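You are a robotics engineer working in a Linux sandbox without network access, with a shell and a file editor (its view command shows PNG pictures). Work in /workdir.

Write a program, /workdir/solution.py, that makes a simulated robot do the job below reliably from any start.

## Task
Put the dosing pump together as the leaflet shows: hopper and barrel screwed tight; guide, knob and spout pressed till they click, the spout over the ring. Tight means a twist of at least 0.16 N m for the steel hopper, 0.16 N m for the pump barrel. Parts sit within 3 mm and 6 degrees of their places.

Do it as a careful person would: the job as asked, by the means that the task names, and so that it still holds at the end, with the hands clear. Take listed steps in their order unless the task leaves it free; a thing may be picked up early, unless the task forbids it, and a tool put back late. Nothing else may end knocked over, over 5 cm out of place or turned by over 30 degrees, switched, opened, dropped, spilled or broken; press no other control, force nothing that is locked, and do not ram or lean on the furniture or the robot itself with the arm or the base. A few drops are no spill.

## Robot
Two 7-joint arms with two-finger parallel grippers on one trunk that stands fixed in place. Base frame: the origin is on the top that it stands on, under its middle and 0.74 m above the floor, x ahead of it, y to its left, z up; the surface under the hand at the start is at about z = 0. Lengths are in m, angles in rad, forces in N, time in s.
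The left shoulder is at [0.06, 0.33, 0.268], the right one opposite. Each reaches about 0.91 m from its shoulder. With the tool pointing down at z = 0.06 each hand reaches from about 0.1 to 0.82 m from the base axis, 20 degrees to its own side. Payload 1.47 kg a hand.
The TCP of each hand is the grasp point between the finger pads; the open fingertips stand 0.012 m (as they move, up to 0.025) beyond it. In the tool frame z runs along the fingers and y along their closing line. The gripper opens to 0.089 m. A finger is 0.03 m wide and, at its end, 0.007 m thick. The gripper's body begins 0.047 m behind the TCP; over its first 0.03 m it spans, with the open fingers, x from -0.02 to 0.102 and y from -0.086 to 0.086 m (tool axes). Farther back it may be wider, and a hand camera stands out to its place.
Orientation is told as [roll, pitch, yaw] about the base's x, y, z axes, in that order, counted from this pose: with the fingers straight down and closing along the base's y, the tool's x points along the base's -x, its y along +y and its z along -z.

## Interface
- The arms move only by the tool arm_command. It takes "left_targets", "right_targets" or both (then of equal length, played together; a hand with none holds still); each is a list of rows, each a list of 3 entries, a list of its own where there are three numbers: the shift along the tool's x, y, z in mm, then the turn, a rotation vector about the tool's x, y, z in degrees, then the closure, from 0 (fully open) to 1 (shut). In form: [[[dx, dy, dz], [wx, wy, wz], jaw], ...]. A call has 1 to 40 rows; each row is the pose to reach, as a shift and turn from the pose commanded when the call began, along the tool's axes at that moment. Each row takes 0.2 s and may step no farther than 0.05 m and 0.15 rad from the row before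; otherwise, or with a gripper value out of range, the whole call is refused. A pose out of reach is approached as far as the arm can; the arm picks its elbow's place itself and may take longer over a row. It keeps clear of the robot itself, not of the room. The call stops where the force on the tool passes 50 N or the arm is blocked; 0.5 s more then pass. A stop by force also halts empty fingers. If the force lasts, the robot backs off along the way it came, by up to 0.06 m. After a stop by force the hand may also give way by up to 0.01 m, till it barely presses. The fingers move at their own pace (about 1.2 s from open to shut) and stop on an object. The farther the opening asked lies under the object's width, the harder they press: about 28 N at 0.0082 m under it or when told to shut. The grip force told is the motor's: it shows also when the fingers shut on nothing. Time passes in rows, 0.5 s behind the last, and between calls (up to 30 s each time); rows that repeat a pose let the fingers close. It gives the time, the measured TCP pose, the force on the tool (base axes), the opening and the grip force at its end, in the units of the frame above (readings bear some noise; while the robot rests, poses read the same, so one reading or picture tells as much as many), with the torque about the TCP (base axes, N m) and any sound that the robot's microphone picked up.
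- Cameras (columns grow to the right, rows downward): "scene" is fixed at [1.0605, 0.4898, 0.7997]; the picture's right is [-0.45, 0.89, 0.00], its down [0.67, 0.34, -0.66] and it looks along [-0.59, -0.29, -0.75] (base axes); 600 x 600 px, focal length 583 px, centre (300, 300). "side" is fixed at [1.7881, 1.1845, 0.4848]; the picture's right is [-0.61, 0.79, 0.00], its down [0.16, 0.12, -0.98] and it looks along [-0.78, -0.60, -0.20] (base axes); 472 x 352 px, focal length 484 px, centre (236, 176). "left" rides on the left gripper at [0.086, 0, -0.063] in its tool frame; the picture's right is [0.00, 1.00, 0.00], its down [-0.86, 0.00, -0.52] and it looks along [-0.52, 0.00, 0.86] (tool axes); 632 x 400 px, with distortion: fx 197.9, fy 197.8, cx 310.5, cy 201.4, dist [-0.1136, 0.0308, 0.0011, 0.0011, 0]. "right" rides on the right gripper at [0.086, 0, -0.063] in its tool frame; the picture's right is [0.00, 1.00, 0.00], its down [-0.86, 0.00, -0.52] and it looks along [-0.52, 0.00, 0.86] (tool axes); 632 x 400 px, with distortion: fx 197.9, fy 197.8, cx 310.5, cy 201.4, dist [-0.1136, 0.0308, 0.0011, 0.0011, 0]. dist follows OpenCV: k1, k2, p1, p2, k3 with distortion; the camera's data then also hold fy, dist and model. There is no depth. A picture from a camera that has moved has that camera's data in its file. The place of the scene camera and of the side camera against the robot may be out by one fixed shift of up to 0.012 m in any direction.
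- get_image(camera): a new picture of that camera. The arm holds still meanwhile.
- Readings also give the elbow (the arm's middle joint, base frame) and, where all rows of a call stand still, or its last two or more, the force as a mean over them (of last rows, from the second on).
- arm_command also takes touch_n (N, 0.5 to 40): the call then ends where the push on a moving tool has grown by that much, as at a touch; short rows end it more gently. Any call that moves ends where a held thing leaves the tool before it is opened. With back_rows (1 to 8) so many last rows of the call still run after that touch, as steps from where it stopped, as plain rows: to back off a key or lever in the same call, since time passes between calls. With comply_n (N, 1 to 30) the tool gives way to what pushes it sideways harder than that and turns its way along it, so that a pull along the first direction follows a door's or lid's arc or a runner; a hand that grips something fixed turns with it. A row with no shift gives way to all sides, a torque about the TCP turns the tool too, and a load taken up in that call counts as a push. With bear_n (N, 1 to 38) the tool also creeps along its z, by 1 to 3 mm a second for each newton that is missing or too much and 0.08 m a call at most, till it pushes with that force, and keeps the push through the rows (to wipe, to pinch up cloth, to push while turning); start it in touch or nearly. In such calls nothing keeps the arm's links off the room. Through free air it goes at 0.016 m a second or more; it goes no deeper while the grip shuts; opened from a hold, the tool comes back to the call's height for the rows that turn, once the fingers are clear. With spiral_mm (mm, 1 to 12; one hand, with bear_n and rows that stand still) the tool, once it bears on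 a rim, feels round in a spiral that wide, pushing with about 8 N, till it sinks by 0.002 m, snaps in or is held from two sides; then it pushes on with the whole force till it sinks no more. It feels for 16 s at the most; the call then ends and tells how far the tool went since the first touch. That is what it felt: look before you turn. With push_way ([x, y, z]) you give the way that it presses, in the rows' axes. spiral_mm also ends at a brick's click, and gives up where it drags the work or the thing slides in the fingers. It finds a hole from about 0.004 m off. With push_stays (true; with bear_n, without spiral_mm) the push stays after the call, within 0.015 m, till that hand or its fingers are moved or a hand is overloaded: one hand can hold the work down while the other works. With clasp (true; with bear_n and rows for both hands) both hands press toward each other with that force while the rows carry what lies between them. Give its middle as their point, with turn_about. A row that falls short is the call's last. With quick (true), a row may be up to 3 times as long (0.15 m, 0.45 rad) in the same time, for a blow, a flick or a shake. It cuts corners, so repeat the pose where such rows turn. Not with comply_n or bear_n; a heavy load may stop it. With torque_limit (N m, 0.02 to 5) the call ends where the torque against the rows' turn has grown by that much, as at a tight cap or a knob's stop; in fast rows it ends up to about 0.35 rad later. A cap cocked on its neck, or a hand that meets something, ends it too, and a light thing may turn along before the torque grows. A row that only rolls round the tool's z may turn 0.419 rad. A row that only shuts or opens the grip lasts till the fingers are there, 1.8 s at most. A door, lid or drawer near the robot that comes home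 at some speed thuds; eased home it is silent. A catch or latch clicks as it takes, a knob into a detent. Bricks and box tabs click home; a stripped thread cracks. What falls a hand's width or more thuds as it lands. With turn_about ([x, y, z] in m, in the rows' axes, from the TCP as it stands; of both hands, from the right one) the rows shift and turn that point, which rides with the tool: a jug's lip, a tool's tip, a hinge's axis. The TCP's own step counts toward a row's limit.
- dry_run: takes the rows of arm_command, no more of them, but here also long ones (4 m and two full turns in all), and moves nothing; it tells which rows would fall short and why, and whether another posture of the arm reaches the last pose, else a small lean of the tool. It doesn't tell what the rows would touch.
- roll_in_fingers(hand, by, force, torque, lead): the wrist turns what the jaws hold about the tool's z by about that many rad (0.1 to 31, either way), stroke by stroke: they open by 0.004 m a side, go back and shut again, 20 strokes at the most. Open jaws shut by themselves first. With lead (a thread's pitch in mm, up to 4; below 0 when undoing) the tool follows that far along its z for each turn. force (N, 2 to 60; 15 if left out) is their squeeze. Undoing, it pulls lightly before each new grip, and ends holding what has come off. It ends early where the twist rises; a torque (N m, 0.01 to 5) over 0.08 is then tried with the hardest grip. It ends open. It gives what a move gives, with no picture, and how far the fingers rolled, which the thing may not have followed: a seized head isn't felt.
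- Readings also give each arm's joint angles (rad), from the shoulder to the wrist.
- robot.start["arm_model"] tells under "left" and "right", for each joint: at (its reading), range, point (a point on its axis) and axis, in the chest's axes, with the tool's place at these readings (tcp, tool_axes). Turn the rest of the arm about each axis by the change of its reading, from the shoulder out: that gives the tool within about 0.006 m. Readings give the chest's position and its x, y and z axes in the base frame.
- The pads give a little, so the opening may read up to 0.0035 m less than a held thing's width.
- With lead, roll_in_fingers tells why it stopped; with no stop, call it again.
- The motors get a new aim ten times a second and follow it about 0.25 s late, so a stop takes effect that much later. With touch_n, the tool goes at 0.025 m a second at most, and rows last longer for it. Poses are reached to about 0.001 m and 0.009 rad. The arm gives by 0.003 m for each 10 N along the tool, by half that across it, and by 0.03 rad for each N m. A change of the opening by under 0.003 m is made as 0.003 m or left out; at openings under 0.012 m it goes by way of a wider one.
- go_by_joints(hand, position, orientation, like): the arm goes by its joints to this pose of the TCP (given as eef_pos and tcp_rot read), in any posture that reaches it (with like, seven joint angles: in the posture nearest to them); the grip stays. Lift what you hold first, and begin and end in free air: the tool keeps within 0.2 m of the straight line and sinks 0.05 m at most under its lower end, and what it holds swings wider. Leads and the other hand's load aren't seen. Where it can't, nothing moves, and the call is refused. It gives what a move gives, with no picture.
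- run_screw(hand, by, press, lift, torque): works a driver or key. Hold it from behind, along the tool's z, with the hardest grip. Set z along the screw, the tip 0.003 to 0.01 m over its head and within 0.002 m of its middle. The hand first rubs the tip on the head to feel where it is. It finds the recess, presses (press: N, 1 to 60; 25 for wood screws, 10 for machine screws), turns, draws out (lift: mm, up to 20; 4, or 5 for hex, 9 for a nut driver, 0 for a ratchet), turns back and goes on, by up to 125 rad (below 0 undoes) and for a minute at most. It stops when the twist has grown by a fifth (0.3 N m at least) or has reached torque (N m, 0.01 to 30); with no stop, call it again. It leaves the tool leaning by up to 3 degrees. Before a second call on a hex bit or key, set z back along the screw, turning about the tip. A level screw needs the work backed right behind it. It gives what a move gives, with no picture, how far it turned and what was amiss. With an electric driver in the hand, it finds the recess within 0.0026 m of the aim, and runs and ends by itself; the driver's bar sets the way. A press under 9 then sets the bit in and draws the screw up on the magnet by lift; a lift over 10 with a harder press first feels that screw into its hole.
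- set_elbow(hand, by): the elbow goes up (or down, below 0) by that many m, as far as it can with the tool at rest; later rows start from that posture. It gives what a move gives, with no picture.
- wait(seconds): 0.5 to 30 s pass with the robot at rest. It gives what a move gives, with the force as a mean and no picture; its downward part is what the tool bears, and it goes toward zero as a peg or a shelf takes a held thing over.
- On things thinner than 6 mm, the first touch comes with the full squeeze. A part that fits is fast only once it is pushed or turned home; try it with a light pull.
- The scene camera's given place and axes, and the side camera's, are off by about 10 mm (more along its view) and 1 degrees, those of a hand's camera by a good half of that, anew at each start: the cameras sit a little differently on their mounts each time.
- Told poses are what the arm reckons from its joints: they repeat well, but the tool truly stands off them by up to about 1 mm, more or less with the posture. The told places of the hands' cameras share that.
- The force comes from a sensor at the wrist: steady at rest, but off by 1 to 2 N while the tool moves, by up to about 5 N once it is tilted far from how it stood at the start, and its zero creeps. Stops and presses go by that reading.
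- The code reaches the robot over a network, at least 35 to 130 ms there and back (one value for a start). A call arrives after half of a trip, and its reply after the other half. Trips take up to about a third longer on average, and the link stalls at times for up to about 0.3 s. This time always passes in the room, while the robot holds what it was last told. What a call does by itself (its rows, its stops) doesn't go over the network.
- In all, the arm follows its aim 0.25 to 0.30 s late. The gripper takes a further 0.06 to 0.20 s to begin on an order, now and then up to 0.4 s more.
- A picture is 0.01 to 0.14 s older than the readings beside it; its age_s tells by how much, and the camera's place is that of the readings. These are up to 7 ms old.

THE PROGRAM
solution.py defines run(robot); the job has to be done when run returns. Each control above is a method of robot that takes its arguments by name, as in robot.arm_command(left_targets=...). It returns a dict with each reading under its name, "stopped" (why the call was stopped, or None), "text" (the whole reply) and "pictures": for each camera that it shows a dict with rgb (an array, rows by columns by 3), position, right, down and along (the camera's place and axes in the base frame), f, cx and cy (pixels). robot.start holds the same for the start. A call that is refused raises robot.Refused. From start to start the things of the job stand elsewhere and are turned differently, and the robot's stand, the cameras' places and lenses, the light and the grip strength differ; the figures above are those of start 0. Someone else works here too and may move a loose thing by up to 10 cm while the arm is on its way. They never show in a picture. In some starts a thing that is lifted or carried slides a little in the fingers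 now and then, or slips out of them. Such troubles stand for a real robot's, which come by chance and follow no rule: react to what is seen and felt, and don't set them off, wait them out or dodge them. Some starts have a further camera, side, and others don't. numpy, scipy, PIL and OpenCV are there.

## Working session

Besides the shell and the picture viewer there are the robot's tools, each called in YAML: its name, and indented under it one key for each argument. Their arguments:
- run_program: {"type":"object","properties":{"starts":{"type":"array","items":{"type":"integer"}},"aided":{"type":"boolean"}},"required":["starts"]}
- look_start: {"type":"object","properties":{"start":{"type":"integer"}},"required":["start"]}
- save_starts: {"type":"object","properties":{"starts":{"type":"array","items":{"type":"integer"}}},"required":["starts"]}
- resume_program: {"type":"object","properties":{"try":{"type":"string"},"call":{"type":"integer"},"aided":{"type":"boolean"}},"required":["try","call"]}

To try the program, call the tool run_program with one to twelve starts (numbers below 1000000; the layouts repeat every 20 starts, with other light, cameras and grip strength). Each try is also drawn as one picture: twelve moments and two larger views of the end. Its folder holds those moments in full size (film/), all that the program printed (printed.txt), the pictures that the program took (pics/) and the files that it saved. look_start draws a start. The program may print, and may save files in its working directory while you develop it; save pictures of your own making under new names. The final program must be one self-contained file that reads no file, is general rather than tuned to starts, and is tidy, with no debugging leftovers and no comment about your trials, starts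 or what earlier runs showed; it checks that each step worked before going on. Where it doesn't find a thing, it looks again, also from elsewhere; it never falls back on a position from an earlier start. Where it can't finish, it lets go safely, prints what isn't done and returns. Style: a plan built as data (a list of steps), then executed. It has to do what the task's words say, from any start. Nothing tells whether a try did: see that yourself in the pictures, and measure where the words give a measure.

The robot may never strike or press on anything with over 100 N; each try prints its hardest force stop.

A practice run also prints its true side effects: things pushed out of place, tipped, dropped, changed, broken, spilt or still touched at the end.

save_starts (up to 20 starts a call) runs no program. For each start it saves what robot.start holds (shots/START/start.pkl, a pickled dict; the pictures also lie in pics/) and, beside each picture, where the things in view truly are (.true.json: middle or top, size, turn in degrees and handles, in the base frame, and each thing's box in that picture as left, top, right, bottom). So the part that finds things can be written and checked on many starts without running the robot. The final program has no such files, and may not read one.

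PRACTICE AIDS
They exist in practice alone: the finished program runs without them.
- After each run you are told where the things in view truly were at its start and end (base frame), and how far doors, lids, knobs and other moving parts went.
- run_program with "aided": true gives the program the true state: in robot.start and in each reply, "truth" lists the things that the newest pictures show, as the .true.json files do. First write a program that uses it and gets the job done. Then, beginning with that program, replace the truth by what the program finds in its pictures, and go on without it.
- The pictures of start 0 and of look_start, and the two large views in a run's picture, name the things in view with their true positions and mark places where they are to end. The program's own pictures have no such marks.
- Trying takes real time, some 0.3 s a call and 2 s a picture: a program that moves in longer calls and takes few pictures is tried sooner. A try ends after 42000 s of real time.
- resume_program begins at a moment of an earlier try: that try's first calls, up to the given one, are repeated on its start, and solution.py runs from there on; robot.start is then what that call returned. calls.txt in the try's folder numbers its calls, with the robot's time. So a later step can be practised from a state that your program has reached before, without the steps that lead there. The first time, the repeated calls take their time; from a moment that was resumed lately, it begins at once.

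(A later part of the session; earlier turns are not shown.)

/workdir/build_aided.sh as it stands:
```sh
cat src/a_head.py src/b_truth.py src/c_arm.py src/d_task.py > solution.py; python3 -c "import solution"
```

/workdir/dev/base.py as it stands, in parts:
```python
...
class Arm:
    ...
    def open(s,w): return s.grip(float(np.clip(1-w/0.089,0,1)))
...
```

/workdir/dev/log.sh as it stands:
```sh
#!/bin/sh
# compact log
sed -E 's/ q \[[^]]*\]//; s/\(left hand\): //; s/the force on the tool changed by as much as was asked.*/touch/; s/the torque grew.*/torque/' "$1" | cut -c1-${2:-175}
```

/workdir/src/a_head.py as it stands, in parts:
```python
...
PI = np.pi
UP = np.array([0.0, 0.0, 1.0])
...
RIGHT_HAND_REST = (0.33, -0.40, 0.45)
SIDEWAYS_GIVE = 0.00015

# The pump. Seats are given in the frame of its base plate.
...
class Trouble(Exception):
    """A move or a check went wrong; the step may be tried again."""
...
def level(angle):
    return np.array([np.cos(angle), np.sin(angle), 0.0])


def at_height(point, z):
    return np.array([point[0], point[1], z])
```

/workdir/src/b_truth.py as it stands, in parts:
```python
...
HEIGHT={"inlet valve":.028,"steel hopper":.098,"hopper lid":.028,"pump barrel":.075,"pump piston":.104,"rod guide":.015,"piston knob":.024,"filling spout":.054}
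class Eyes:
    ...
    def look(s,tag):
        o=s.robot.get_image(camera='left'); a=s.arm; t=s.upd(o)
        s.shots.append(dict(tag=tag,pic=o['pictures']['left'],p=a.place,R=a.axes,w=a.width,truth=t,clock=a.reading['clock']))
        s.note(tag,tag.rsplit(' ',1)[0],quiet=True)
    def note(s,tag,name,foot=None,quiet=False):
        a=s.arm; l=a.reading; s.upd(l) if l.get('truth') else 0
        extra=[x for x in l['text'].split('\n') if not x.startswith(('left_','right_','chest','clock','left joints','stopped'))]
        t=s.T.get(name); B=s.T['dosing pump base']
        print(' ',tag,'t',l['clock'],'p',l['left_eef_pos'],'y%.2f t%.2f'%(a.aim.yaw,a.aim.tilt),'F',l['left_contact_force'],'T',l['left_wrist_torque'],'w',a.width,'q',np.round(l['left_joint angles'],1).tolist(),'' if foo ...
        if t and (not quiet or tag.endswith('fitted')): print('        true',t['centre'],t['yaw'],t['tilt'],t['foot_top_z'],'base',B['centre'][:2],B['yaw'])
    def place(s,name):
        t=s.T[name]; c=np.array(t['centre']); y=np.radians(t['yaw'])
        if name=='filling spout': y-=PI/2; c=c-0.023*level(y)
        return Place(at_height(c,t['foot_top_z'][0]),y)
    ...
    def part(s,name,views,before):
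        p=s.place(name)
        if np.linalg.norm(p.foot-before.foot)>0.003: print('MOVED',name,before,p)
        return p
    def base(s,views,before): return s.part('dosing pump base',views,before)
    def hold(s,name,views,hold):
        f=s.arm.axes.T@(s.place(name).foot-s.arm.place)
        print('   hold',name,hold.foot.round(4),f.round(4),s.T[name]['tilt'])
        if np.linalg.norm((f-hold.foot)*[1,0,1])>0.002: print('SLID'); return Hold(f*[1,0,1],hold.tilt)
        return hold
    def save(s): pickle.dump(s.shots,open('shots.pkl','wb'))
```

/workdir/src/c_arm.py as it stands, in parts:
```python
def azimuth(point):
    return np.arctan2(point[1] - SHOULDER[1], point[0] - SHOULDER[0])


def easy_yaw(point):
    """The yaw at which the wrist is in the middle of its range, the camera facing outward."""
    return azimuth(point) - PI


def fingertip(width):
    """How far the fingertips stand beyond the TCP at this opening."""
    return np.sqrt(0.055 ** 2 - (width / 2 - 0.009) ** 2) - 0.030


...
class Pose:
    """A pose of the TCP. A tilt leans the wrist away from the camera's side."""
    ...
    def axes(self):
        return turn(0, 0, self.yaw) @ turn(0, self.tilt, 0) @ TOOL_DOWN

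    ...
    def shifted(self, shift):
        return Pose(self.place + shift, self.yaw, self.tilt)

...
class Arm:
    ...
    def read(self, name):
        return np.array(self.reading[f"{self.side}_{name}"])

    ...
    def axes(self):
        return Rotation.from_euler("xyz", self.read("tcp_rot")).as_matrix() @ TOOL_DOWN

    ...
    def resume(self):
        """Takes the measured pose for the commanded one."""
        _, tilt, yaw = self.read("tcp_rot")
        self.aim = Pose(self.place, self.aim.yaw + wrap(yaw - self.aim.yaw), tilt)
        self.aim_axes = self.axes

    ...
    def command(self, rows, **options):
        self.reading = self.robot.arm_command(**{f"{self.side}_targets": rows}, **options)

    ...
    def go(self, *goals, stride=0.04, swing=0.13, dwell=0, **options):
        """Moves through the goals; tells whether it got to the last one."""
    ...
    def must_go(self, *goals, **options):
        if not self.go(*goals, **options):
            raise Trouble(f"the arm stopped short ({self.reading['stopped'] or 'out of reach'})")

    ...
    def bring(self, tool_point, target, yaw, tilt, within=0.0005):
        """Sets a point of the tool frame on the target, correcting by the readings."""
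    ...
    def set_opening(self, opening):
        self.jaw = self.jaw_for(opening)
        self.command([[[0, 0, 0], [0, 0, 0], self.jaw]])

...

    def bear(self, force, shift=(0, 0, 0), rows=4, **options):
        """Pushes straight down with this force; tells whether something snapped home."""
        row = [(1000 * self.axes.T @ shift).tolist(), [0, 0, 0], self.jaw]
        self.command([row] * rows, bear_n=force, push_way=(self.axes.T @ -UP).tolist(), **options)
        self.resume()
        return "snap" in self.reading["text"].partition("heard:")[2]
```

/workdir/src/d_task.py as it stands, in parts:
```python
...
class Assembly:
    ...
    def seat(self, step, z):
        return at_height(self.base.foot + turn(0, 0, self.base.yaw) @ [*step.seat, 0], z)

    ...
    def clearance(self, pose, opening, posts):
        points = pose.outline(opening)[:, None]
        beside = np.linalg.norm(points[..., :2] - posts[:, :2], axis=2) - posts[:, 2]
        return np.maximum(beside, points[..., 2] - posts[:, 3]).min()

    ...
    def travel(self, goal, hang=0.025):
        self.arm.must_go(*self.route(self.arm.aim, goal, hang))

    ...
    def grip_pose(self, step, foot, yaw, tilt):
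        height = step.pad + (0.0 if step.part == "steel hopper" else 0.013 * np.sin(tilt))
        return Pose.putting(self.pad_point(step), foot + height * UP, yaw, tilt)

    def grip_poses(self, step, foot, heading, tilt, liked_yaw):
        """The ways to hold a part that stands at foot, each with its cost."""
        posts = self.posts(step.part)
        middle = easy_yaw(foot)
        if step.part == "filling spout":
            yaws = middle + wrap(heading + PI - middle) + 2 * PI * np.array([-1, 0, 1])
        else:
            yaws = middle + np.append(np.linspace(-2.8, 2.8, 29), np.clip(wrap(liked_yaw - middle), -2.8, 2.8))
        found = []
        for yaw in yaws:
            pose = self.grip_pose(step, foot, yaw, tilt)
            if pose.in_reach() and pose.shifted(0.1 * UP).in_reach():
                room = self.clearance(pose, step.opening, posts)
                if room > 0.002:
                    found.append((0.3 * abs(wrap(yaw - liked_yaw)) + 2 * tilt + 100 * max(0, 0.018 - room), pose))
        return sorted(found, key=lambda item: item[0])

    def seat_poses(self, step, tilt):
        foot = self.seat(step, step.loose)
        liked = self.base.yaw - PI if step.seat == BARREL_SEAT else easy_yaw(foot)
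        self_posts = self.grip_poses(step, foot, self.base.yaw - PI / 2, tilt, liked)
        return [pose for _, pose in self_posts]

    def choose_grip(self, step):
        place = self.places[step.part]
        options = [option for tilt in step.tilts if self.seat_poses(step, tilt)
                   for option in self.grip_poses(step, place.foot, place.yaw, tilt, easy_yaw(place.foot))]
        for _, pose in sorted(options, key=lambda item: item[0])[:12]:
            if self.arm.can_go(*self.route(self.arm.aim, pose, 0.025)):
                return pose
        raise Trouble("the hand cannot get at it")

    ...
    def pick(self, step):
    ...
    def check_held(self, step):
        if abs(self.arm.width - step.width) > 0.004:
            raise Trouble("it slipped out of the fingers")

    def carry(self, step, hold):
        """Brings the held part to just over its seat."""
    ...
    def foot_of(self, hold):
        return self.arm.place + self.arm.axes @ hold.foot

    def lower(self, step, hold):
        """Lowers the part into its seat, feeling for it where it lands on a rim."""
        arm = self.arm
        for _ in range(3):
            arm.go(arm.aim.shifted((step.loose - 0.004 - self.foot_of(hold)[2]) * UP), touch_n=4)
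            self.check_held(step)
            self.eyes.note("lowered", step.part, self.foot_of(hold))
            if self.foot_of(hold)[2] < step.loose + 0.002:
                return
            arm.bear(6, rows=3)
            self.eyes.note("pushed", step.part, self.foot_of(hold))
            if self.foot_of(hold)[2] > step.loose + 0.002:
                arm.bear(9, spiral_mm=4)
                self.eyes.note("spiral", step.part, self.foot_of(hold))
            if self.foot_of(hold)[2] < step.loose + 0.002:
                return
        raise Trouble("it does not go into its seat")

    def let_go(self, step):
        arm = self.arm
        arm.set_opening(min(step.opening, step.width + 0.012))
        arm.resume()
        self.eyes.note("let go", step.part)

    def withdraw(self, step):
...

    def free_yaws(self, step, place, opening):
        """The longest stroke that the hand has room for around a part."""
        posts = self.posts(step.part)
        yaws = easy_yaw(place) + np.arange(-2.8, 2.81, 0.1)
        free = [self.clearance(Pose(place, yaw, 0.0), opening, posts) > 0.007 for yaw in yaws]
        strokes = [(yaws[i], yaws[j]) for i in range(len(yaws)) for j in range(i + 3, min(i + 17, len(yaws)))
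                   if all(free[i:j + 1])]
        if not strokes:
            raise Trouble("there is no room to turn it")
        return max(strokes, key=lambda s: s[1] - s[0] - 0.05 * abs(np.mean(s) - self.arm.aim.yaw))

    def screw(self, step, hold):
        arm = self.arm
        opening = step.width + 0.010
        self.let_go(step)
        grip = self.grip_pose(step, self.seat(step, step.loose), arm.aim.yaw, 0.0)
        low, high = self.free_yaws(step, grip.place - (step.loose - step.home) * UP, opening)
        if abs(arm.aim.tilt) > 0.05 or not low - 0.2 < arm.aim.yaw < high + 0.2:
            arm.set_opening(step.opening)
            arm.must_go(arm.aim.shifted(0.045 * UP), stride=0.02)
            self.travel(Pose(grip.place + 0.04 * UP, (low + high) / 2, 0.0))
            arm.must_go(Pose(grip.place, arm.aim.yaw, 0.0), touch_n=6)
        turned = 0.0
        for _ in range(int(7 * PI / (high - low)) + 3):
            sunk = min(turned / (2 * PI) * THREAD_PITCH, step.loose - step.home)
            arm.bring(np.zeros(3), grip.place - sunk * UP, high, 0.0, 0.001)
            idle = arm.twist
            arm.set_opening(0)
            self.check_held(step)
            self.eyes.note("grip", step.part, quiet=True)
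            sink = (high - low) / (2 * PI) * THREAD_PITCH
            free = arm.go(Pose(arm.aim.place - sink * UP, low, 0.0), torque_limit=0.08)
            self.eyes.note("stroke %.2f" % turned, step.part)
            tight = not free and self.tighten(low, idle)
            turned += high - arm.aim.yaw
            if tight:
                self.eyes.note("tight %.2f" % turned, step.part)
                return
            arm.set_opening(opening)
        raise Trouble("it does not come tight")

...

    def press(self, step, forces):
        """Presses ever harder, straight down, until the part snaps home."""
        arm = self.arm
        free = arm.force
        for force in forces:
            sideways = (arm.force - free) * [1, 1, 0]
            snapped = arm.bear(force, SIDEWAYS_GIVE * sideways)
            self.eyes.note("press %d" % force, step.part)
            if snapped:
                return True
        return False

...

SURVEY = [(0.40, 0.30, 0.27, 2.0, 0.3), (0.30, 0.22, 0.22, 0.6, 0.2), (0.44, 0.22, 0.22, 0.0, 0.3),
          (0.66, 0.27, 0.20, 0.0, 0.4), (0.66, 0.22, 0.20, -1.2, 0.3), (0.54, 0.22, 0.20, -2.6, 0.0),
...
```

run_program:
  starts: [5]
  aided: true

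```text
start 5: the program ran to its end; ended at 994 s after 773 calls; force stops 0; side effects: none; picture: runs/014_start5/film.png
truly, at the start (base frame, m): dosing pump base middle [0.503, 0.235, 0.045], turned -111.0 degrees; inlet valve middle [0.738, 0.29, 0.018], turned -179.0 degrees; pump piston middle [0.329, 0.157, 0.056], turned -177.0 degrees; hopper lid middle [0.818, 0.277, 0.018], turned -179.0 degrees; steel hopper middle [0.815, 0.172, 0.053], turned -179.0 degrees; pump barrel middle [0.249, 0.153, 0.042], turned -177.0 degrees; rod guide middle [0.328, 0.222, 0.012], turned -177.0 degrees; piston knob middle [0.325, 0.289, 0.016], turned -177.0 degrees; filling spout middle [0.248, 0.281, 0.052], turned -177.0 degrees; dosing pump leaflet middle [0.473, -0.084, 0.133], turned 178.0 degrees; washed pump tray middle [0.286, 0.215, 0.02], turned -177.0 degrees
truly, at the end (base frame, m): dosing pump base middle [0.499, 0.239, 0.045], turned -112.0 degrees; inlet valve middle [0.542, 0.289, 0.092], turned -178.0 degrees; pump piston middle [0.515, 0.224, 0.13], turned 103.0 degrees; hopper lid middle [0.541, 0.29, 0.183], turned 179.0 degrees; steel hopper middle [0.541, 0.289, 0.127], turned -162.0 degrees; pump barrel middle [0.515, 0.224, 0.116], turned 127.0 degrees; rod guide middle [0.515, 0.224, 0.152], turned 114.0 degrees; piston knob middle [0.515, 0.224, 0.186], turned 79.0 degrees; filling spout middle [0.384, 0.184, 0.012], turned 173.0 degrees; dosing pump leaflet middle [0.473, -0.084, 0.133], turned 178.0 degrees; washed hopper tray middle [0.784, 0.226, 0.006], turned -179.0 degrees; washed pump tray middle [0.286, 0.215, 0.02], turned -177.0 degrees
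 -0.4 0.8 z 76.3 true [0.076, 0.133] 4 [0.499, 0.239, 0.045]
  comply t 978.1 p [0.508, 0.1656, 0.1393] y-0.38 t0.73 F [1.1, 1.1, 4.6] T [0.07, 0.33, -0.01] w 0.0064 q [-2.1, -1.2, 1.8, 1.2, 0.8, 2.2, 2.5] [0.4934 0.1716 0.0761]  
        true [0.471, 0.178, 0.105] -110.0 5 [0.077, 0.133] base [0.499, 0.239] -112.0
  press 8 t 979.9 p [0.5081, 0.1656, 0.1393] y-0.38 t0.73 F [0.1, 1.2, 8.9] T [0.07, 0.42, -0.01] w 0.0064 q [-2.1, -1.3, 1.8, 1.2, 0.8, 2.2, 2.5]   
        true [0.471, 0.178, 0.105] -110.0 5 [0.077, 0.133] base [0.5, 0.239] -112.0
  press 16 t 981.8 p [0.5086, 0.1668, 0.1389] y-0.38 t0.73 F [0.8, 2.3, 14.6] T [0.15, 0.52, -0.05] w 0.0064 q [-2.1, -1.3, 1.8, 1.2, 0.8, 2.2, 2.5]   
        true [0.471, 0.179, 0.105] -110.0 7 [0.077, 0.133] base [0.5, 0.239] -112.0
  press 24 t 983.7 p [0.5103, 0.1704, 0.1374] y-0.38 t0.73 F [1.4, 4.3, 24.0] T [0.05, 0.63, -0.02] w 0.0067 q [-2.1, -1.3, 1.8, 1.2, 0.8, 2.2, 2.5]   
        true [0.472, 0.179, 0.105] -106.0 12 [0.075, 0.134] base [0.5, 0.239] -112.0
  press 30 t 985.5 p [0.5123, 0.173, 0.1366] y-0.38 t0.73 F [4.1, 4.1, 29.1] T [0.02, 0.61, -0.07] w 0.0067 q [-2.1, -1.3, 1.8, 1.2, 0.8, 2.2, 2.5]   
        true [0.472, 0.18, 0.105] -101.0 16 [0.074, 0.136] base [0.499, 0.239] -112.0
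  press 38 t 987.3 p [0.5216, 0.1838, 0.1291] y-0.37 t0.72 F [10.5, 11.7, 28.4] T [0.06, 0.56, -0.22] w 0.0081 q [-2.2, -1.3, 1.8, 1.1, 0.8, 2.1, 2.5]   
        true [0.478, 0.183, 0.106] -83.0 37 [0.069, 0.144] base [0.499, 0.239] -112.0
  rest t 988.4 p [0.5217, 0.184, 0.1289] y-0.37 t0.72 F [11.0, 12.1, 28.1] T [0.07, 0.56, -0.19] w 0.0081 q [-2.2, -1.3, 1.8, 1.1, 0.8, 2.1, 2.5]   
        true [0.478, 0.183, 0.106] -82.0 37 [0.069, 0.144] base [0.499, 0.239] -112.0
  let go t 990.3 p [0.5215, 0.1828, 0.129] y-0.37 t0.72 F [0.2, -2.2, -1.0] T [0.0, 0.23, 0.06] w 0.0183 q [-2.2, -1.3, 1.8, 1.1, 0.8, 2.1, 2.5]   
        true [0.384, 0.184, 0.012] 173.0 111 [-0.008, 0.032] base [0.499, 0.239] -112.0
  after up 25: [-0.0071 -0.0066  0.0079]
  let go t 991.9 p [0.5143, 0.1765, 0.1373] y-0.39 t0.73 F [0.4, 0.3, -1.9] T [0.02, 0.22, 0.0] w 0.0188 q [-2.2, -1.3, 1.8, 1.1, 0.8, 2.2, 2.5]   
        true [0.384, 0.184, 0.012] 173.0 111 [-0.008, 0.032] base [0.499, 0.239] -112.0
  filling spout fitted t 994.3 p [0.5426, 0.1664, 0.171] y-0.39 t0.73 F [1.3, 0.8, -1.5] T [-0.05, 0.28, 0.08] w 0.0499 q [-2.4, -1.3, 1.8, 0.8, 0.9, 2.3, 2.6]   
        true [0.384, 0.184, 0.012] 173.0 111 [-0.008, 0.032] base [0.499, 0.239] -112.0
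```

```bash
cd /workdir; dev/log.sh runs/014_start5/printed.txt | grep -E -A1 "probe|comply|press|rest|after|tip|TROU|dry|SLID|MOVED" | grep -v "^--" | grep -v -E "==|let go" | cut -c1-170
```

```text
  probe inlet valve 0 0 at -0.7 -0.4 z 78.2 true [0.078, 0.106] 0 [0.503, 0.235, 0.045]
  probe inlet valve 1 0 at 0.6 0.0 z 84.1 true [0.084, 0.112] 1 [0.503, 0.235, 0.045]
  probe inlet valve -1 0 at -1.0 -0.5 z 78.5 true [0.078, 0.106] 1 [0.503, 0.235, 0.045]
  probe inlet valve 2 0 at 1.6 0.2 z 88.9 true [0.089, 0.117] 1 [0.503, 0.235, 0.045]
  probe inlet valve -2 0 at -1.2 -0.5 z 87.3 true [0.087, 0.115] 1 [0.503, 0.235, 0.045]
  probe inlet valve 0 1 at 0.5 0.2 z 86.3 true [0.086, 0.115] 1 [0.503, 0.235, 0.045]
  probe inlet valve 0 -1 at -0.4 -0.4 z 78.1 true [0.078, 0.106] 1 [0.503, 0.235, 0.045]
  probe inlet valve 0 2 at 0.7 1.7 z 88.6 true [0.088, 0.117] 2 [0.503, 0.235, 0.045]
  probe inlet valve 0 -2 at 0.0 -1.9 z 88.5 true [0.088, 0.117] 2 [0.503, 0.235, 0.045]
  probe inlet valve 0 3 at -0.9 2.1 z 88.7 true [0.089, 0.117] 2 [0.503, 0.235, 0.045]
  probe inlet valve 0 0 at 0.1 0.5 z 77.7 true [0.078, 0.106] 1 [0.503, 0.235, 0.045]
  probe steel hopper 0 0 at -0.5 -0.2 z 84.2 true [0.084, 0.182] 0 [0.503, 0.235, 0.045]
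  probe steel hopper 1 0 at 1.4 0.0 z 90.6 true [0.089, 0.189] 2 [0.503, 0.237, 0.045]
  probe steel hopper -1 0 at -1.1 0.1 z 90.7 true [0.09, 0.189] 1 [0.503, 0.237, 0.045]
  probe steel hopper 2 0 at 2.4 -3.0 z 87.8 true [0.086, 0.185] 0 [0.503, 0.237, 0.045]
  probe steel hopper -2 0 at -2.4 -0.8 z 91.5 true [0.09, 0.189] 1 [0.503, 0.237, 0.045]
  probe steel hopper 0 1 at -0.3 0.8 z 91.4 true [0.089, 0.189] 1 [0.503, 0.237, 0.045]
  probe steel hopper 0 -1 at 0.4 -1.3 z 90.8 true [0.088, 0.189] 2 [0.503, 0.237, 0.045]
  probe steel hopper 0 2 at 0.7 1.7 z 91.7 true [0.089, 0.19] 3 [0.503, 0.237, 0.045]
  probe steel hopper 0 -2 at 1.8 -3.0 z 85.3 true [0.084, 0.183] 0 [0.503, 0.237, 0.045]
  probe steel hopper 0 3 at -0.7 2.8 z 95.4 true [0.093, 0.193] 1 [0.502, 0.238, 0.045]
  probe steel hopper 0 0 at 0.4 -0.1 z 94.7 true [0.092, 0.192] 1 [0.502, 0.238, 0.045]
  comply t 195.2 p [0.5412, 0.2861, 0.1808] y-3.23 t0.40 F [-0.8, -0.3, 4.7] T [0.03, 0.16, 0.02] w 0.0568 [0.5442 0.2861 0.0918]  
        true [0.545, 0.286, 0.139] -170.0 1 [0.09, 0.189] base [0.502, 0.238] -109.0
MOVED dosing pump base Place(foot=array([0.503, 0.235, 0.   ]), yaw=np.float64(-1.9373154697137058), lean=0.0) Place(foot=array([0.503, 0.238, 0.   ]), yaw=np.float64(-1.
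   hold hopper lid [-0.0051 -0.      0.0397] [-0.0056 -0.0004  0.0406] 0
  probe hopper lid 0 0 at -0.6 0.1 z 169.5 true [0.169, 0.197] 0 [0.503, 0.238, 0.045]
  probe hopper lid 1 0 at -0.2 0.4 z 170.7 true [0.171, 0.199] 0 [0.503, 0.238, 0.045]
  probe hopper lid -1 0 at -0.7 -0.5 z 169.2 true [0.169, 0.197] 0 [0.503, 0.238, 0.045]
  probe hopper lid 2 0 at 1.3 0.4 z 175.0 true [0.174, 0.204] 2 [0.503, 0.238, 0.045]
  probe hopper lid -2 0 at -1.4 0.2 z 173.5 true [0.172, 0.203] 3 [0.503, 0.238, 0.045]
  probe hopper lid 0 1 at -0.4 1.2 z 169.7 true [0.17, 0.198] 0 [0.503, 0.238, 0.045]
  probe hopper lid 0 -1 at -0.5 -0.5 z 173.2 true [0.173, 0.202] 1 [0.503, 0.238, 0.045]
  probe hopper lid 0 2 at -0.2 1.2 z 169.4 true [0.169, 0.197] 0 [0.503, 0.238, 0.045]
  probe hopper lid 0 -2 at 0.3 -2.6 z 175.7 true [0.175, 0.204] 1 [0.503, 0.238, 0.045]
  probe hopper lid 0 3 at 0.5 2.5 z 175.2 true [0.175, 0.204] 0 [0.503, 0.238, 0.045]
  probe hopper lid 0 0 at -0.8 -0.3 z 169.1 true [0.169, 0.198] 0 [0.503, 0.238, 0.045]
  probe pump barrel 0 0 at 0.4 -0.2 z 84.2 true [0.084, 0.159] 0 [0.503, 0.238, 0.045]
  probe pump barrel 1 0 at 1.2 0.3 z 89.5 true [0.089, 0.165] 1 [0.501, 0.238, 0.045]
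  probe pump barrel -1 0 at -1.0 -0.3 z 89.7 true [0.09, 0.165] 1 [0.501, 0.238, 0.045]
  probe pump barrel 2 0 at 1.5 -0.2 z 89.6 true [0.09, 0.165] 1 [0.501, 0.238, 0.045]
  probe pump barrel -2 0 at -2.1 -0.0 z 89.6 true [0.09, 0.165] 1 [0.501, 0.238, 0.045]
  probe pump barrel 0 1 at -1.5 1.4 z 84.0 true [0.084, 0.159] 0 [0.501, 0.238, 0.045]
  probe pump barrel 0 -1 at -0.2 -1.6 z 89.9 true [0.09, 0.165] 0 [0.5, 0.238, 0.045]
  probe pump barrel 0 2 at -0.6 2.7 z 84.2 true [0.084, 0.159] 0 [0.5, 0.238, 0.045]
  probe pump barrel 0 -2 at -0.0 -1.6 z 89.5 true [0.089, 0.165] 1 [0.499, 0.238, 0.045]
  probe pump barrel 0 3 at -1.0 3.8 z 84.2 true [0.084, 0.159] 0 [0.499, 0.238, 0.045]
  probe pump barrel 0 0 at 0.1 0.3 z 89.8 true [0.09, 0.165] 0 [0.498, 0.239, 0.045]
  comply t 478.9 p [0.5199, 0.2241, 0.1722] y-5.05 t0.00 F [-0.2, 0.1, 4.7] T [-0.07, 0.22, -0.02] w 0.0307 [0.5198 0.2239 0.0897]  
        true [0.519, 0.223, 0.127] 116.0 0 [0.09, 0.165] base [0.498, 0.239] -112.0
MOVED dosing pump base Place(foot=array([0.503, 0.238, 0.   ]), yaw=np.float64(-1.9024088846738192), lean=0.0) Place(foot=array([0.499, 0.239, 0.   ]), yaw=np.float64(-1.
   hold pump piston [0.0004 0.     0.1089] [0.0014 0.0004 0.1092] 0
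  probe pump piston 0 0 at 0.9 -0.8 z 78.4 true [0.078, 0.182] 0 [0.499, 0.239, 0.045]
  probe pump piston 1 0 at 1.3 0.3 z 137.7 true [0.138, 0.242] 0 [0.499, 0.239, 0.045]
  probe pump piston -1 0 at 0.1 -0.2 z 137.9 true [0.137, 0.242] 1 [0.499, 0.239, 0.045]
  probe pump piston 2 0 at 2.4 -0.2 z 151.6 true [0.151, 0.256] 1 [0.499, 0.239, 0.045]
  probe pump piston -2 0 at -2.5 -0.2 z 153.3 true [0.153, 0.258] 0 [0.499, 0.239, 0.045]
  probe pump piston 0 1 at 0.7 0.2 z 150.2 true [0.15, 0.255] 1 [0.499, 0.239, 0.045]
  probe pump piston 0 -1 at 0.2 -0.9 z 137.9 true [0.138, 0.242] 0 [0.499, 0.239, 0.045]
  probe pump piston 0 2 at -0.4 1.5 z 151.6 true [0.151, 0.256] 1 [0.499, 0.239, 0.045]
  probe pump piston 0 -2 at 0.2 -0.9 z 150.8 true [0.151, 0.255] 1 [0.499, 0.239, 0.045]
  probe pump piston 0 3 at -0.1 2.8 z 153.0 true [0.153, 0.258] 1 [0.499, 0.239, 0.045]
  probe pump piston 0 0 at -0.5 -0.3 z 78.1 true [0.078, 0.183] 1 [0.499, 0.239, 0.045]
  probe rod guide 0 0 at 0.5 -0.4 z 152.1 true [0.152, 0.168] 1 [0.499, 0.239, 0.045]
  probe rod guide 1 0 at 1.3 -0.2 z 146.1 true [0.145, 0.161] 1 [0.499, 0.239, 0.045]
  probe rod guide -1 0 at -1.4 -0.6 z 152.9 true [0.152, 0.169] 2 [0.499, 0.239, 0.045]
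  probe rod guide 2 0 at 2.4 0.2 z 153.2 true [0.153, 0.169] 1 [0.499, 0.239, 0.045]
  probe rod guide -2 0 at -2.1 0.2 z 152.9 true [0.153, 0.169] 1 [0.499, 0.239, 0.045]
  probe rod guide 0 1 at 0.1 1.0 z 152.9 true [0.152, 0.169] 1 [0.499, 0.239, 0.045]
  probe rod guide 0 -1 at 0.1 -0.9 z 152.2 true [0.152, 0.168] 2 [0.499, 0.239, 0.045]
  probe rod guide 0 2 at -0.5 1.4 z 169.7 true [0.169, 0.186] 2 [0.499, 0.239, 0.045]
  probe rod guide 0 -2 at 0.0 -0.9 z 152.1 true [0.151, 0.168] 2 [0.499, 0.239, 0.045]
  probe rod guide 0 3 at -0.3 3.7 z 172.8 true [0.172, 0.189] 2 [0.499, 0.239, 0.045]
  probe rod guide 0 0 at -0.2 -0.3 z 169.0 true [0.168, 0.185] 2 [0.499, 0.239, 0.045]
  comply t 784.8 p [0.5151, 0.2241, 0.1712] y-5.10 t0.00 F [-0.1, 2.2, 6.1] T [-0.08, 0.16, -0.02] w 0.038 [0.5154 0.2247 0.1457]  
        true [0.515, 0.224, 0.154] 114.0 2 [0.145, 0.162] base [0.499, 0.239] -112.0
  after up 25: [-0.0004 -0.0008  0.0212]
  tip t 793.0 p [0.5145, 0.2239, 0.1862] y-5.10 t0.00 F [0.8, 0.1, -0.7] T [-0.04, 0.08, -0.02] w 0.0159 [0.5145 0.2239 0.1612] 1 touch
        true [0.515, 0.224, 0.153] 114.0 0 [0.146, 0.161] base [0.499, 0.239] -112.0
  press 8 t 794.8 p [0.515, 0.2238, 0.1861] y-5.10 t-0.00 F [-0.5, 0.9, 6.9] T [-0.08, 0.24, -0.02] w 0.0168   
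        true [0.515, 0.224, 0.153] 114.0 0 [0.146, 0.161] base [0.499, 0.239] -112.0
  press 16 t 796.7 p [0.515, 0.2238, 0.186] y-5.10 t-0.00 F [0.2, 0.2, 15.1] T [-0.03, 0.14, -0.02] w 0.0168   
        true [0.515, 0.224, 0.153] 114.0 0 [0.145, 0.161] base [0.499, 0.239] -112.0
  press 24 t 799.4 p [0.5142, 0.2242, 0.1847] y-5.10 t0.00 F [-0.4, 0.6, 22.6] T [0.02, 0.21, -0.01] w 0.0119   ['heard: snap']
        true [0.515, 0.224, 0.152] 114.0 0 [0.145, 0.16] base [0.499, 0.239] -112.0
  rest t 800.5 p [0.5141, 0.2243, 0.1847] y-5.10 t0.00 F [-0.7, 0.2, 22.9] T [0.05, 0.21, -0.04] w 0.0119   
        true [0.515, 0.224, 0.152] 114.0 0 [0.145, 0.16] base [0.499, 0.239] -112.0
  after up 25: [-0.0034  0.0008  0.009 ]
  probe piston knob 0 0 at -0.1 -1.0 z 175.4 true [0.175, 0.199] 0 [0.499, 0.239, 0.045]
  probe piston knob 1 0 at 1.3 -0.7 z 175.3 true [0.175, 0.2] 0 [0.499, 0.239, 0.045]
  probe piston knob -1 0 at -0.4 -0.7 z 175.2 true [0.175, 0.2] 0 [0.499, 0.239, 0.045]
  probe piston knob 2 0 at 1.1 -0.5 z 175.4 true [0.175, 0.199] 0 [0.499, 0.239, 0.045]
  probe piston knob -2 0 at -1.7 -0.0 z 180.4 true [0.18, 0.205] 1 [0.499, 0.239, 0.045]
  probe piston knob 0 1 at 0.2 1.0 z 180.6 true [0.181, 0.205] 1 [0.499, 0.239, 0.045]
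  probe piston knob 0 -1 at 0.5 -1.2 z 175.2 true [0.175, 0.2] 1 [0.499, 0.239, 0.045]
  probe piston knob 0 2 at -0.2 0.4 z 175.4 true [0.175, 0.2] 1 [0.499, 0.239, 0.045]
  probe piston knob 0 -2 at 0.1 -2.4 z 180.1 true [0.18, 0.205] 1 [0.499, 0.239, 0.045]
  probe piston knob 0 3 at -0.1 3.1 z 182.0 true [0.182, 0.206] 1 [0.499, 0.239, 0.045]
  probe piston knob 0 0 at -0.5 0.0 z 175.2 true [0.175, 0.2] 1 [0.499, 0.239, 0.045]
  after up 25: [-0.0001  0.0002  0.0249]
  tip t 881.5 p [0.5137, 0.224, 0.2239] y-5.09 t0.00 F [1.1, 0.4, 0.2] T [-0.07, 0.14, -0.02] w 0.0 [0.5137 0.224  0.1996] 1 touch
        true [0.515, 0.224, 0.187] 79.0 0 [0.175, 0.199] base [0.499, 0.239] -112.0
  press 8 t 883.4 p [0.5146, 0.2237, 0.2236] y-5.09 t-0.00 F [0.1, 0.3, 6.9] T [-0.02, 0.16, -0.02] w 0.0   
        true [0.516, 0.224, 0.187] 79.0 0 [0.175, 0.199] base [0.499, 0.239] -112.0
  press 16 t 885.2 p [0.5148, 0.2235, 0.2234] y-5.09 t-0.00 F [-1.7, 0.6, 15.4] T [0.02, 0.22, -0.01] w 0.0   
        true [0.516, 0.224, 0.187] 79.0 0 [0.175, 0.199] base [0.499, 0.239] -112.0
  press 24 t 887.0 p [0.5143, 0.2236, 0.2223] y-5.09 t-0.00 F [-0.3, 0.3, 21.7] T [-0.02, 0.23, -0.02] w 0.0   ['heard: snap']
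        true [0.516, 0.224, 0.186] 79.0 0 [0.174, 0.198] base [0.499, 0.239] -112.0
  rest t 888.1 p [0.5143, 0.2236, 0.2223] y-5.09 t-0.00 F [-0.2, 0.5, 21.8] T [-0.05, 0.25, -0.02] w 0.0   
        true [0.516, 0.224, 0.186] 79.0 0 [0.174, 0.198] base [0.5, 0.239] -112.0
  after up 25: [-0.0049  0.001   0.0079]
  dry: left hand would fall short: row 6, 7 (row 6: the arm would meet the robot's body; short by 0.004 m and 0.698 rad; another posture of the arm reaches the last pose)
  filling spout aside t 916.9 p [0.5065, 0.1651, 0.2783] y-0.38 t0.72 F [1.2, 0.5, -2.0] T [-0.02, 0.26, 0.06] w 0.0064   
  probe filling spout 0 0 at -0.1 0.4 z 64.7 true [0.064, 0.12] 1 [0.499, 0.239, 0.045]
  probe filling spout 1 0 at 1.1 -0.1 z 76.0 true [0.076, 0.131] 1 [0.499, 0.239, 0.045]
  probe filling spout -1 0 at -1.7 0.3 z 76.9 true [0.078, 0.132] 1 [0.499, 0.239, 0.045]
  probe filling spout 2 0 at 1.7 0.8 z 75.7 true [0.077, 0.132] 1 [0.499, 0.239, 0.045]
  probe filling spout -2 0 at -2.2 -0.1 z 76.8 true [0.078, 0.133] 1 [0.499, 0.239, 0.045]
  probe filling spout 0 1 at 0.2 1.0 z 64.0 true [0.064, 0.12] 1 [0.499, 0.239, 0.045]
  probe filling spout 0 -1 at -0.1 -0.6 z 76.4 true [0.076, 0.133] 2 [0.499, 0.239, 0.045]
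  probe filling spout 0 2 at 0.7 1.5 z 64.2 true [0.064, 0.12] 2 [0.499, 0.239, 0.045]
  probe filling spout 0 -2 at -0.1 -1.6 z 76.4 true [0.077, 0.133] 2 [0.499, 0.239, 0.045]
  probe filling spout 0 3 at 0.4 2.2 z 64.2 true [0.064, 0.12] 3 [0.499, 0.239, 0.045]
  probe filling spout 0 0 at -0.4 0.8 z 76.3 true [0.076, 0.133] 4 [0.499, 0.239, 0.045]
  comply t 978.1 p [0.508, 0.1656, 0.1393] y-0.38 t0.73 F [1.1, 1.1, 4.6] T [0.07, 0.33, -0.01] w 0.0064 [0.4934 0.1716 0.0761]  
        true [0.471, 0.178, 0.105] -110.0 5 [0.077, 0.133] base [0.499, 0.239] -112.0
  press 8 t 979.9 p [0.5081, 0.1656, 0.1393] y-0.38 t0.73 F [0.1, 1.2, 8.9] T [0.07, 0.42, -0.01] w 0.0064   
        true [0.471, 0.178, 0.105] -110.0 5 [0.077, 0.133] base [0.5, 0.239] -112.0
  press 16 t 981.8 p [0.5086, 0.1668, 0.1389] y-0.38 t0.73 F [0.8, 2.3, 14.6] T [0.15, 0.52, -0.05] w 0.0064   
        true [0.471, 0.179, 0.105] -110.0 7 [0.077, 0.133] base [0.5, 0.239] -112.0
  press 24 t 983.7 p [0.5103, 0.1704, 0.1374] y-0.38 t0.73 F [1.4, 4.3, 24.0] T [0.05, 0.63, -0.02] w 0.0067   
        true [0.472, 0.179, 0.105] -106.0 12 [0.075, 0.134] base [0.5, 0.239] -112.0
  press 30 t 985.5 p [0.5123, 0.173, 0.1366] y-0.38 t0.73 F [4.1, 4.1, 29.1] T [0.02, 0.61, -0.07] w 0.0067   
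        true [0.472, 0.18, 0.105] -101.0 16 [0.074, 0.136] base [0.499, 0.239] -112.0
  press 38 t 987.3 p [0.5216, 0.1838, 0.1291] y-0.37 t0.72 F [10.5, 11.7, 28.4] T [0.06, 0.56, -0.22] w 0.0081   
        true [0.478, 0.183, 0.106] -83.0 37 [0.069, 0.144] base [0.499, 0.239] -112.0
  rest t 988.4 p [0.5217, 0.184, 0.1289] y-0.37 t0.72 F [11.0, 12.1, 28.1] T [0.07, 0.56, -0.19] w 0.0081   
        true [0.478, 0.183, 0.106] -82.0 37 [0.069, 0.144] base [0.499, 0.239] -112.0
  after up 25: [-0.0071 -0.0066  0.0079]
```

```bash
cd /workdir
python3 - <<'E'
s=open('src/c_arm.py').read()
a=s.index("    def bear(self")
s=s[:a]+'''    def push_down(self, force, rows, **options):
        self.command([[[0, 0, 0], [0, 0, 0], self.jaw]] * rows, bear_n=force,
                     push_way=(self.axes.T @ -UP).tolist(), **options)
        self.resume()

    def snapped(self):
        return "snap" in self.reading["text"].partition("heard:")[2]

    def back_off(self, shift, load=0.0):
        """Moves clear of a contact. Under a load the commanded pose lies deeper than the measured one."""
        goal = self.aim.shifted(shift)
        self.aim = self.aim.shifted(-load * (GIVE_DOWN * UP + GIVE_INWARD * level(azimuth(self.place))))
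        self.go(goal, stride=0.02)
        self.resume()


'''
open('src/c_arm.py','w').write(s)
s=open('src/a_head.py').read().replace('SIDEWAYS_GIVE = 0.00015\n','GIVE_DOWN, GIVE_INWARD = 0.0007, 0.00016  # m per N of a downward push\n'); open('src/a_head.py','w').write(s)
s=open('src/d_task.py').read()
a=s.index("    def lower(self"); b=s.index("    def free_yaws")
s=s[:a]+'''    def lower(self, step, hold):
        """Lowers the part into its seat, feeling for the way in where it lands on a rim."""
        arm = self.arm
        for _ in range(3):
            arm.go(arm.aim.shifted((step.loose - 0.004 - self.foot_of(hold)[2]) * UP), touch_n=4)
            self.check_held(step)
            self.eyes.note("lowered", step.part, self.foot_of(hold))
            if self.foot_of(hold)[2] > step.loose + 0.002:
                arm.push_down(7, 4, spiral_mm=4)
                self.eyes.note("spiral", step.part, self.foot_of(hold))
            if self.foot_of(hold)[2] < step.loose + 0.002:
                return
        raise Trouble("it does not go into its seat")

    def let_go(self, step):
        self.arm.set_opening(step.width + 0.011)
        self.arm.resume()
        self.eyes.note("let go", step.part)

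    def leave(self, step, hold):
        self.let_go(step)
        self.arm.back_off(0.04 * UP)

'''+s[b:]
a=s.index("    def press(self"); b=s.index("SURVEY =")
s=s[:a]+'''    def press(self, step):
        """Presses ever harder, straight down, until the part snaps home; tells whether it did, and the force."""
        for force in (10, 18, 25, 31, 38, 38):
            self.arm.push_down(force, 6, comply_n=2)
            self.eyes.note("press %d" % force, step.part)
            if self.arm.snapped():
                break
        return self.arm.snapped(), self.arm.force[2]

    def click(self, step, hold):
        arm = self.arm
        if step.part == "filling spout":
            snapped, load = self.press(step)
            self.let_go(step)
            arm.back_off(-0.05 * arm.axes[:, 2], load)
        else:
            top = at_height(self.foot_of(hold), step.loose + HEIGHT[step.part])
            gap = 0.017 if step.part == "rod guide" else 0.0
            self.let_go(step)
            arm.back_off(0.025 * UP)
            arm.bring(np.array([0, 0, fingertip(gap)]), top + 0.008 * UP, arm.aim.yaw, 0.0)
            arm.set_opening(gap)
            arm.go(arm.aim.shifted(-0.014 * UP), touch_n=4)
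            self.eyes.note("tip", step.part, arm.place + arm.axes @ [0, 0, fingertip(gap)])
            snapped, load = self.press(step)
            arm.back_off(0.04 * UP, load)
        if not snapped:
            raise Trouble("it does not click")

    def do(self, step):
        hold = self.carry(step, self.pick(step))
        self.lower(step, hold)
        {"rest": self.leave, "screw": self.screw, "click": self.click}[step.fixing](step, hold)
        self.arm.set_opening(step.opening + 0.02)
        self.eyes.look(step.part + " fitted")
        self.fitted.append(step)


'''+s[b:]
s=s.replace('''                self.eyes.note("tight %.2f" % turned, step.part)
                return
''','''                self.eyes.note("tight %.2f" % turned, step.part)
                return self.leave(step, hold)
''')
s=s.replace('''        self.let_go(step)
        grip = self.grip_pose(step, self.seat(step, step.loose), arm.aim.yaw, 0.0)
''','''        grip = self.grip_pose(step, at_height(self.foot_of(hold), step.loose), arm.aim.yaw, 0.0)
        self.let_go(step)
''')
s=s.replace('''            self.travel(Pose(grip.place + 0.04 * UP, (low + high) / 2, 0.0))
''','''            arm.must_go(Pose(grip.place + 0.045 * UP, high, 0.0))
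''')
s=s.replace("def grip_poses(self, step, foot, heading, tilt, liked_yaw):","def grip_poses(self, step, foot, heading, tilt, liked_yaw, opening):").replace("self.clearance(pose, step.opening, posts)","self.clearance(pose, opening, posts)")
s=s.replace("self.base.yaw - PI / 2, tilt, liked)","self.base.yaw - PI / 2, tilt, liked, step.width + 0.011)").replace("tilt, easy_yaw(place.foot))]","tilt, easy_yaw(place.foot), step.opening)]")
open('src/d_task.py','w').write(s)
s=open('src/b_truth.py').read()
s=s.replace("    def base(s,views,before): return s.part('dosing pump base',views,before)","""    def base(s,views,before):
        p=s.place('dosing pump base')
        if len(views)==1: s.err=level(s.rng.uniform(0,7))*s.rng.uniform(.0006,.002)
        p.foot=p.foot+s.err
        if np.linalg.norm(p.foot-before.foot)>0.006: print('MOVED base',before,p)
        if len(views)==2: print('   err',(s.err*1000).round(1))
        return p""").replace("s.n=0\n","s.n=0; s.rng=np.random.default_rng(int(1e4*robot.start['left_eef_pos'][0]))\n")
open('src/b_truth.py','w').write(s)
E
sh build_aided.sh
```

```text
(no output)
```

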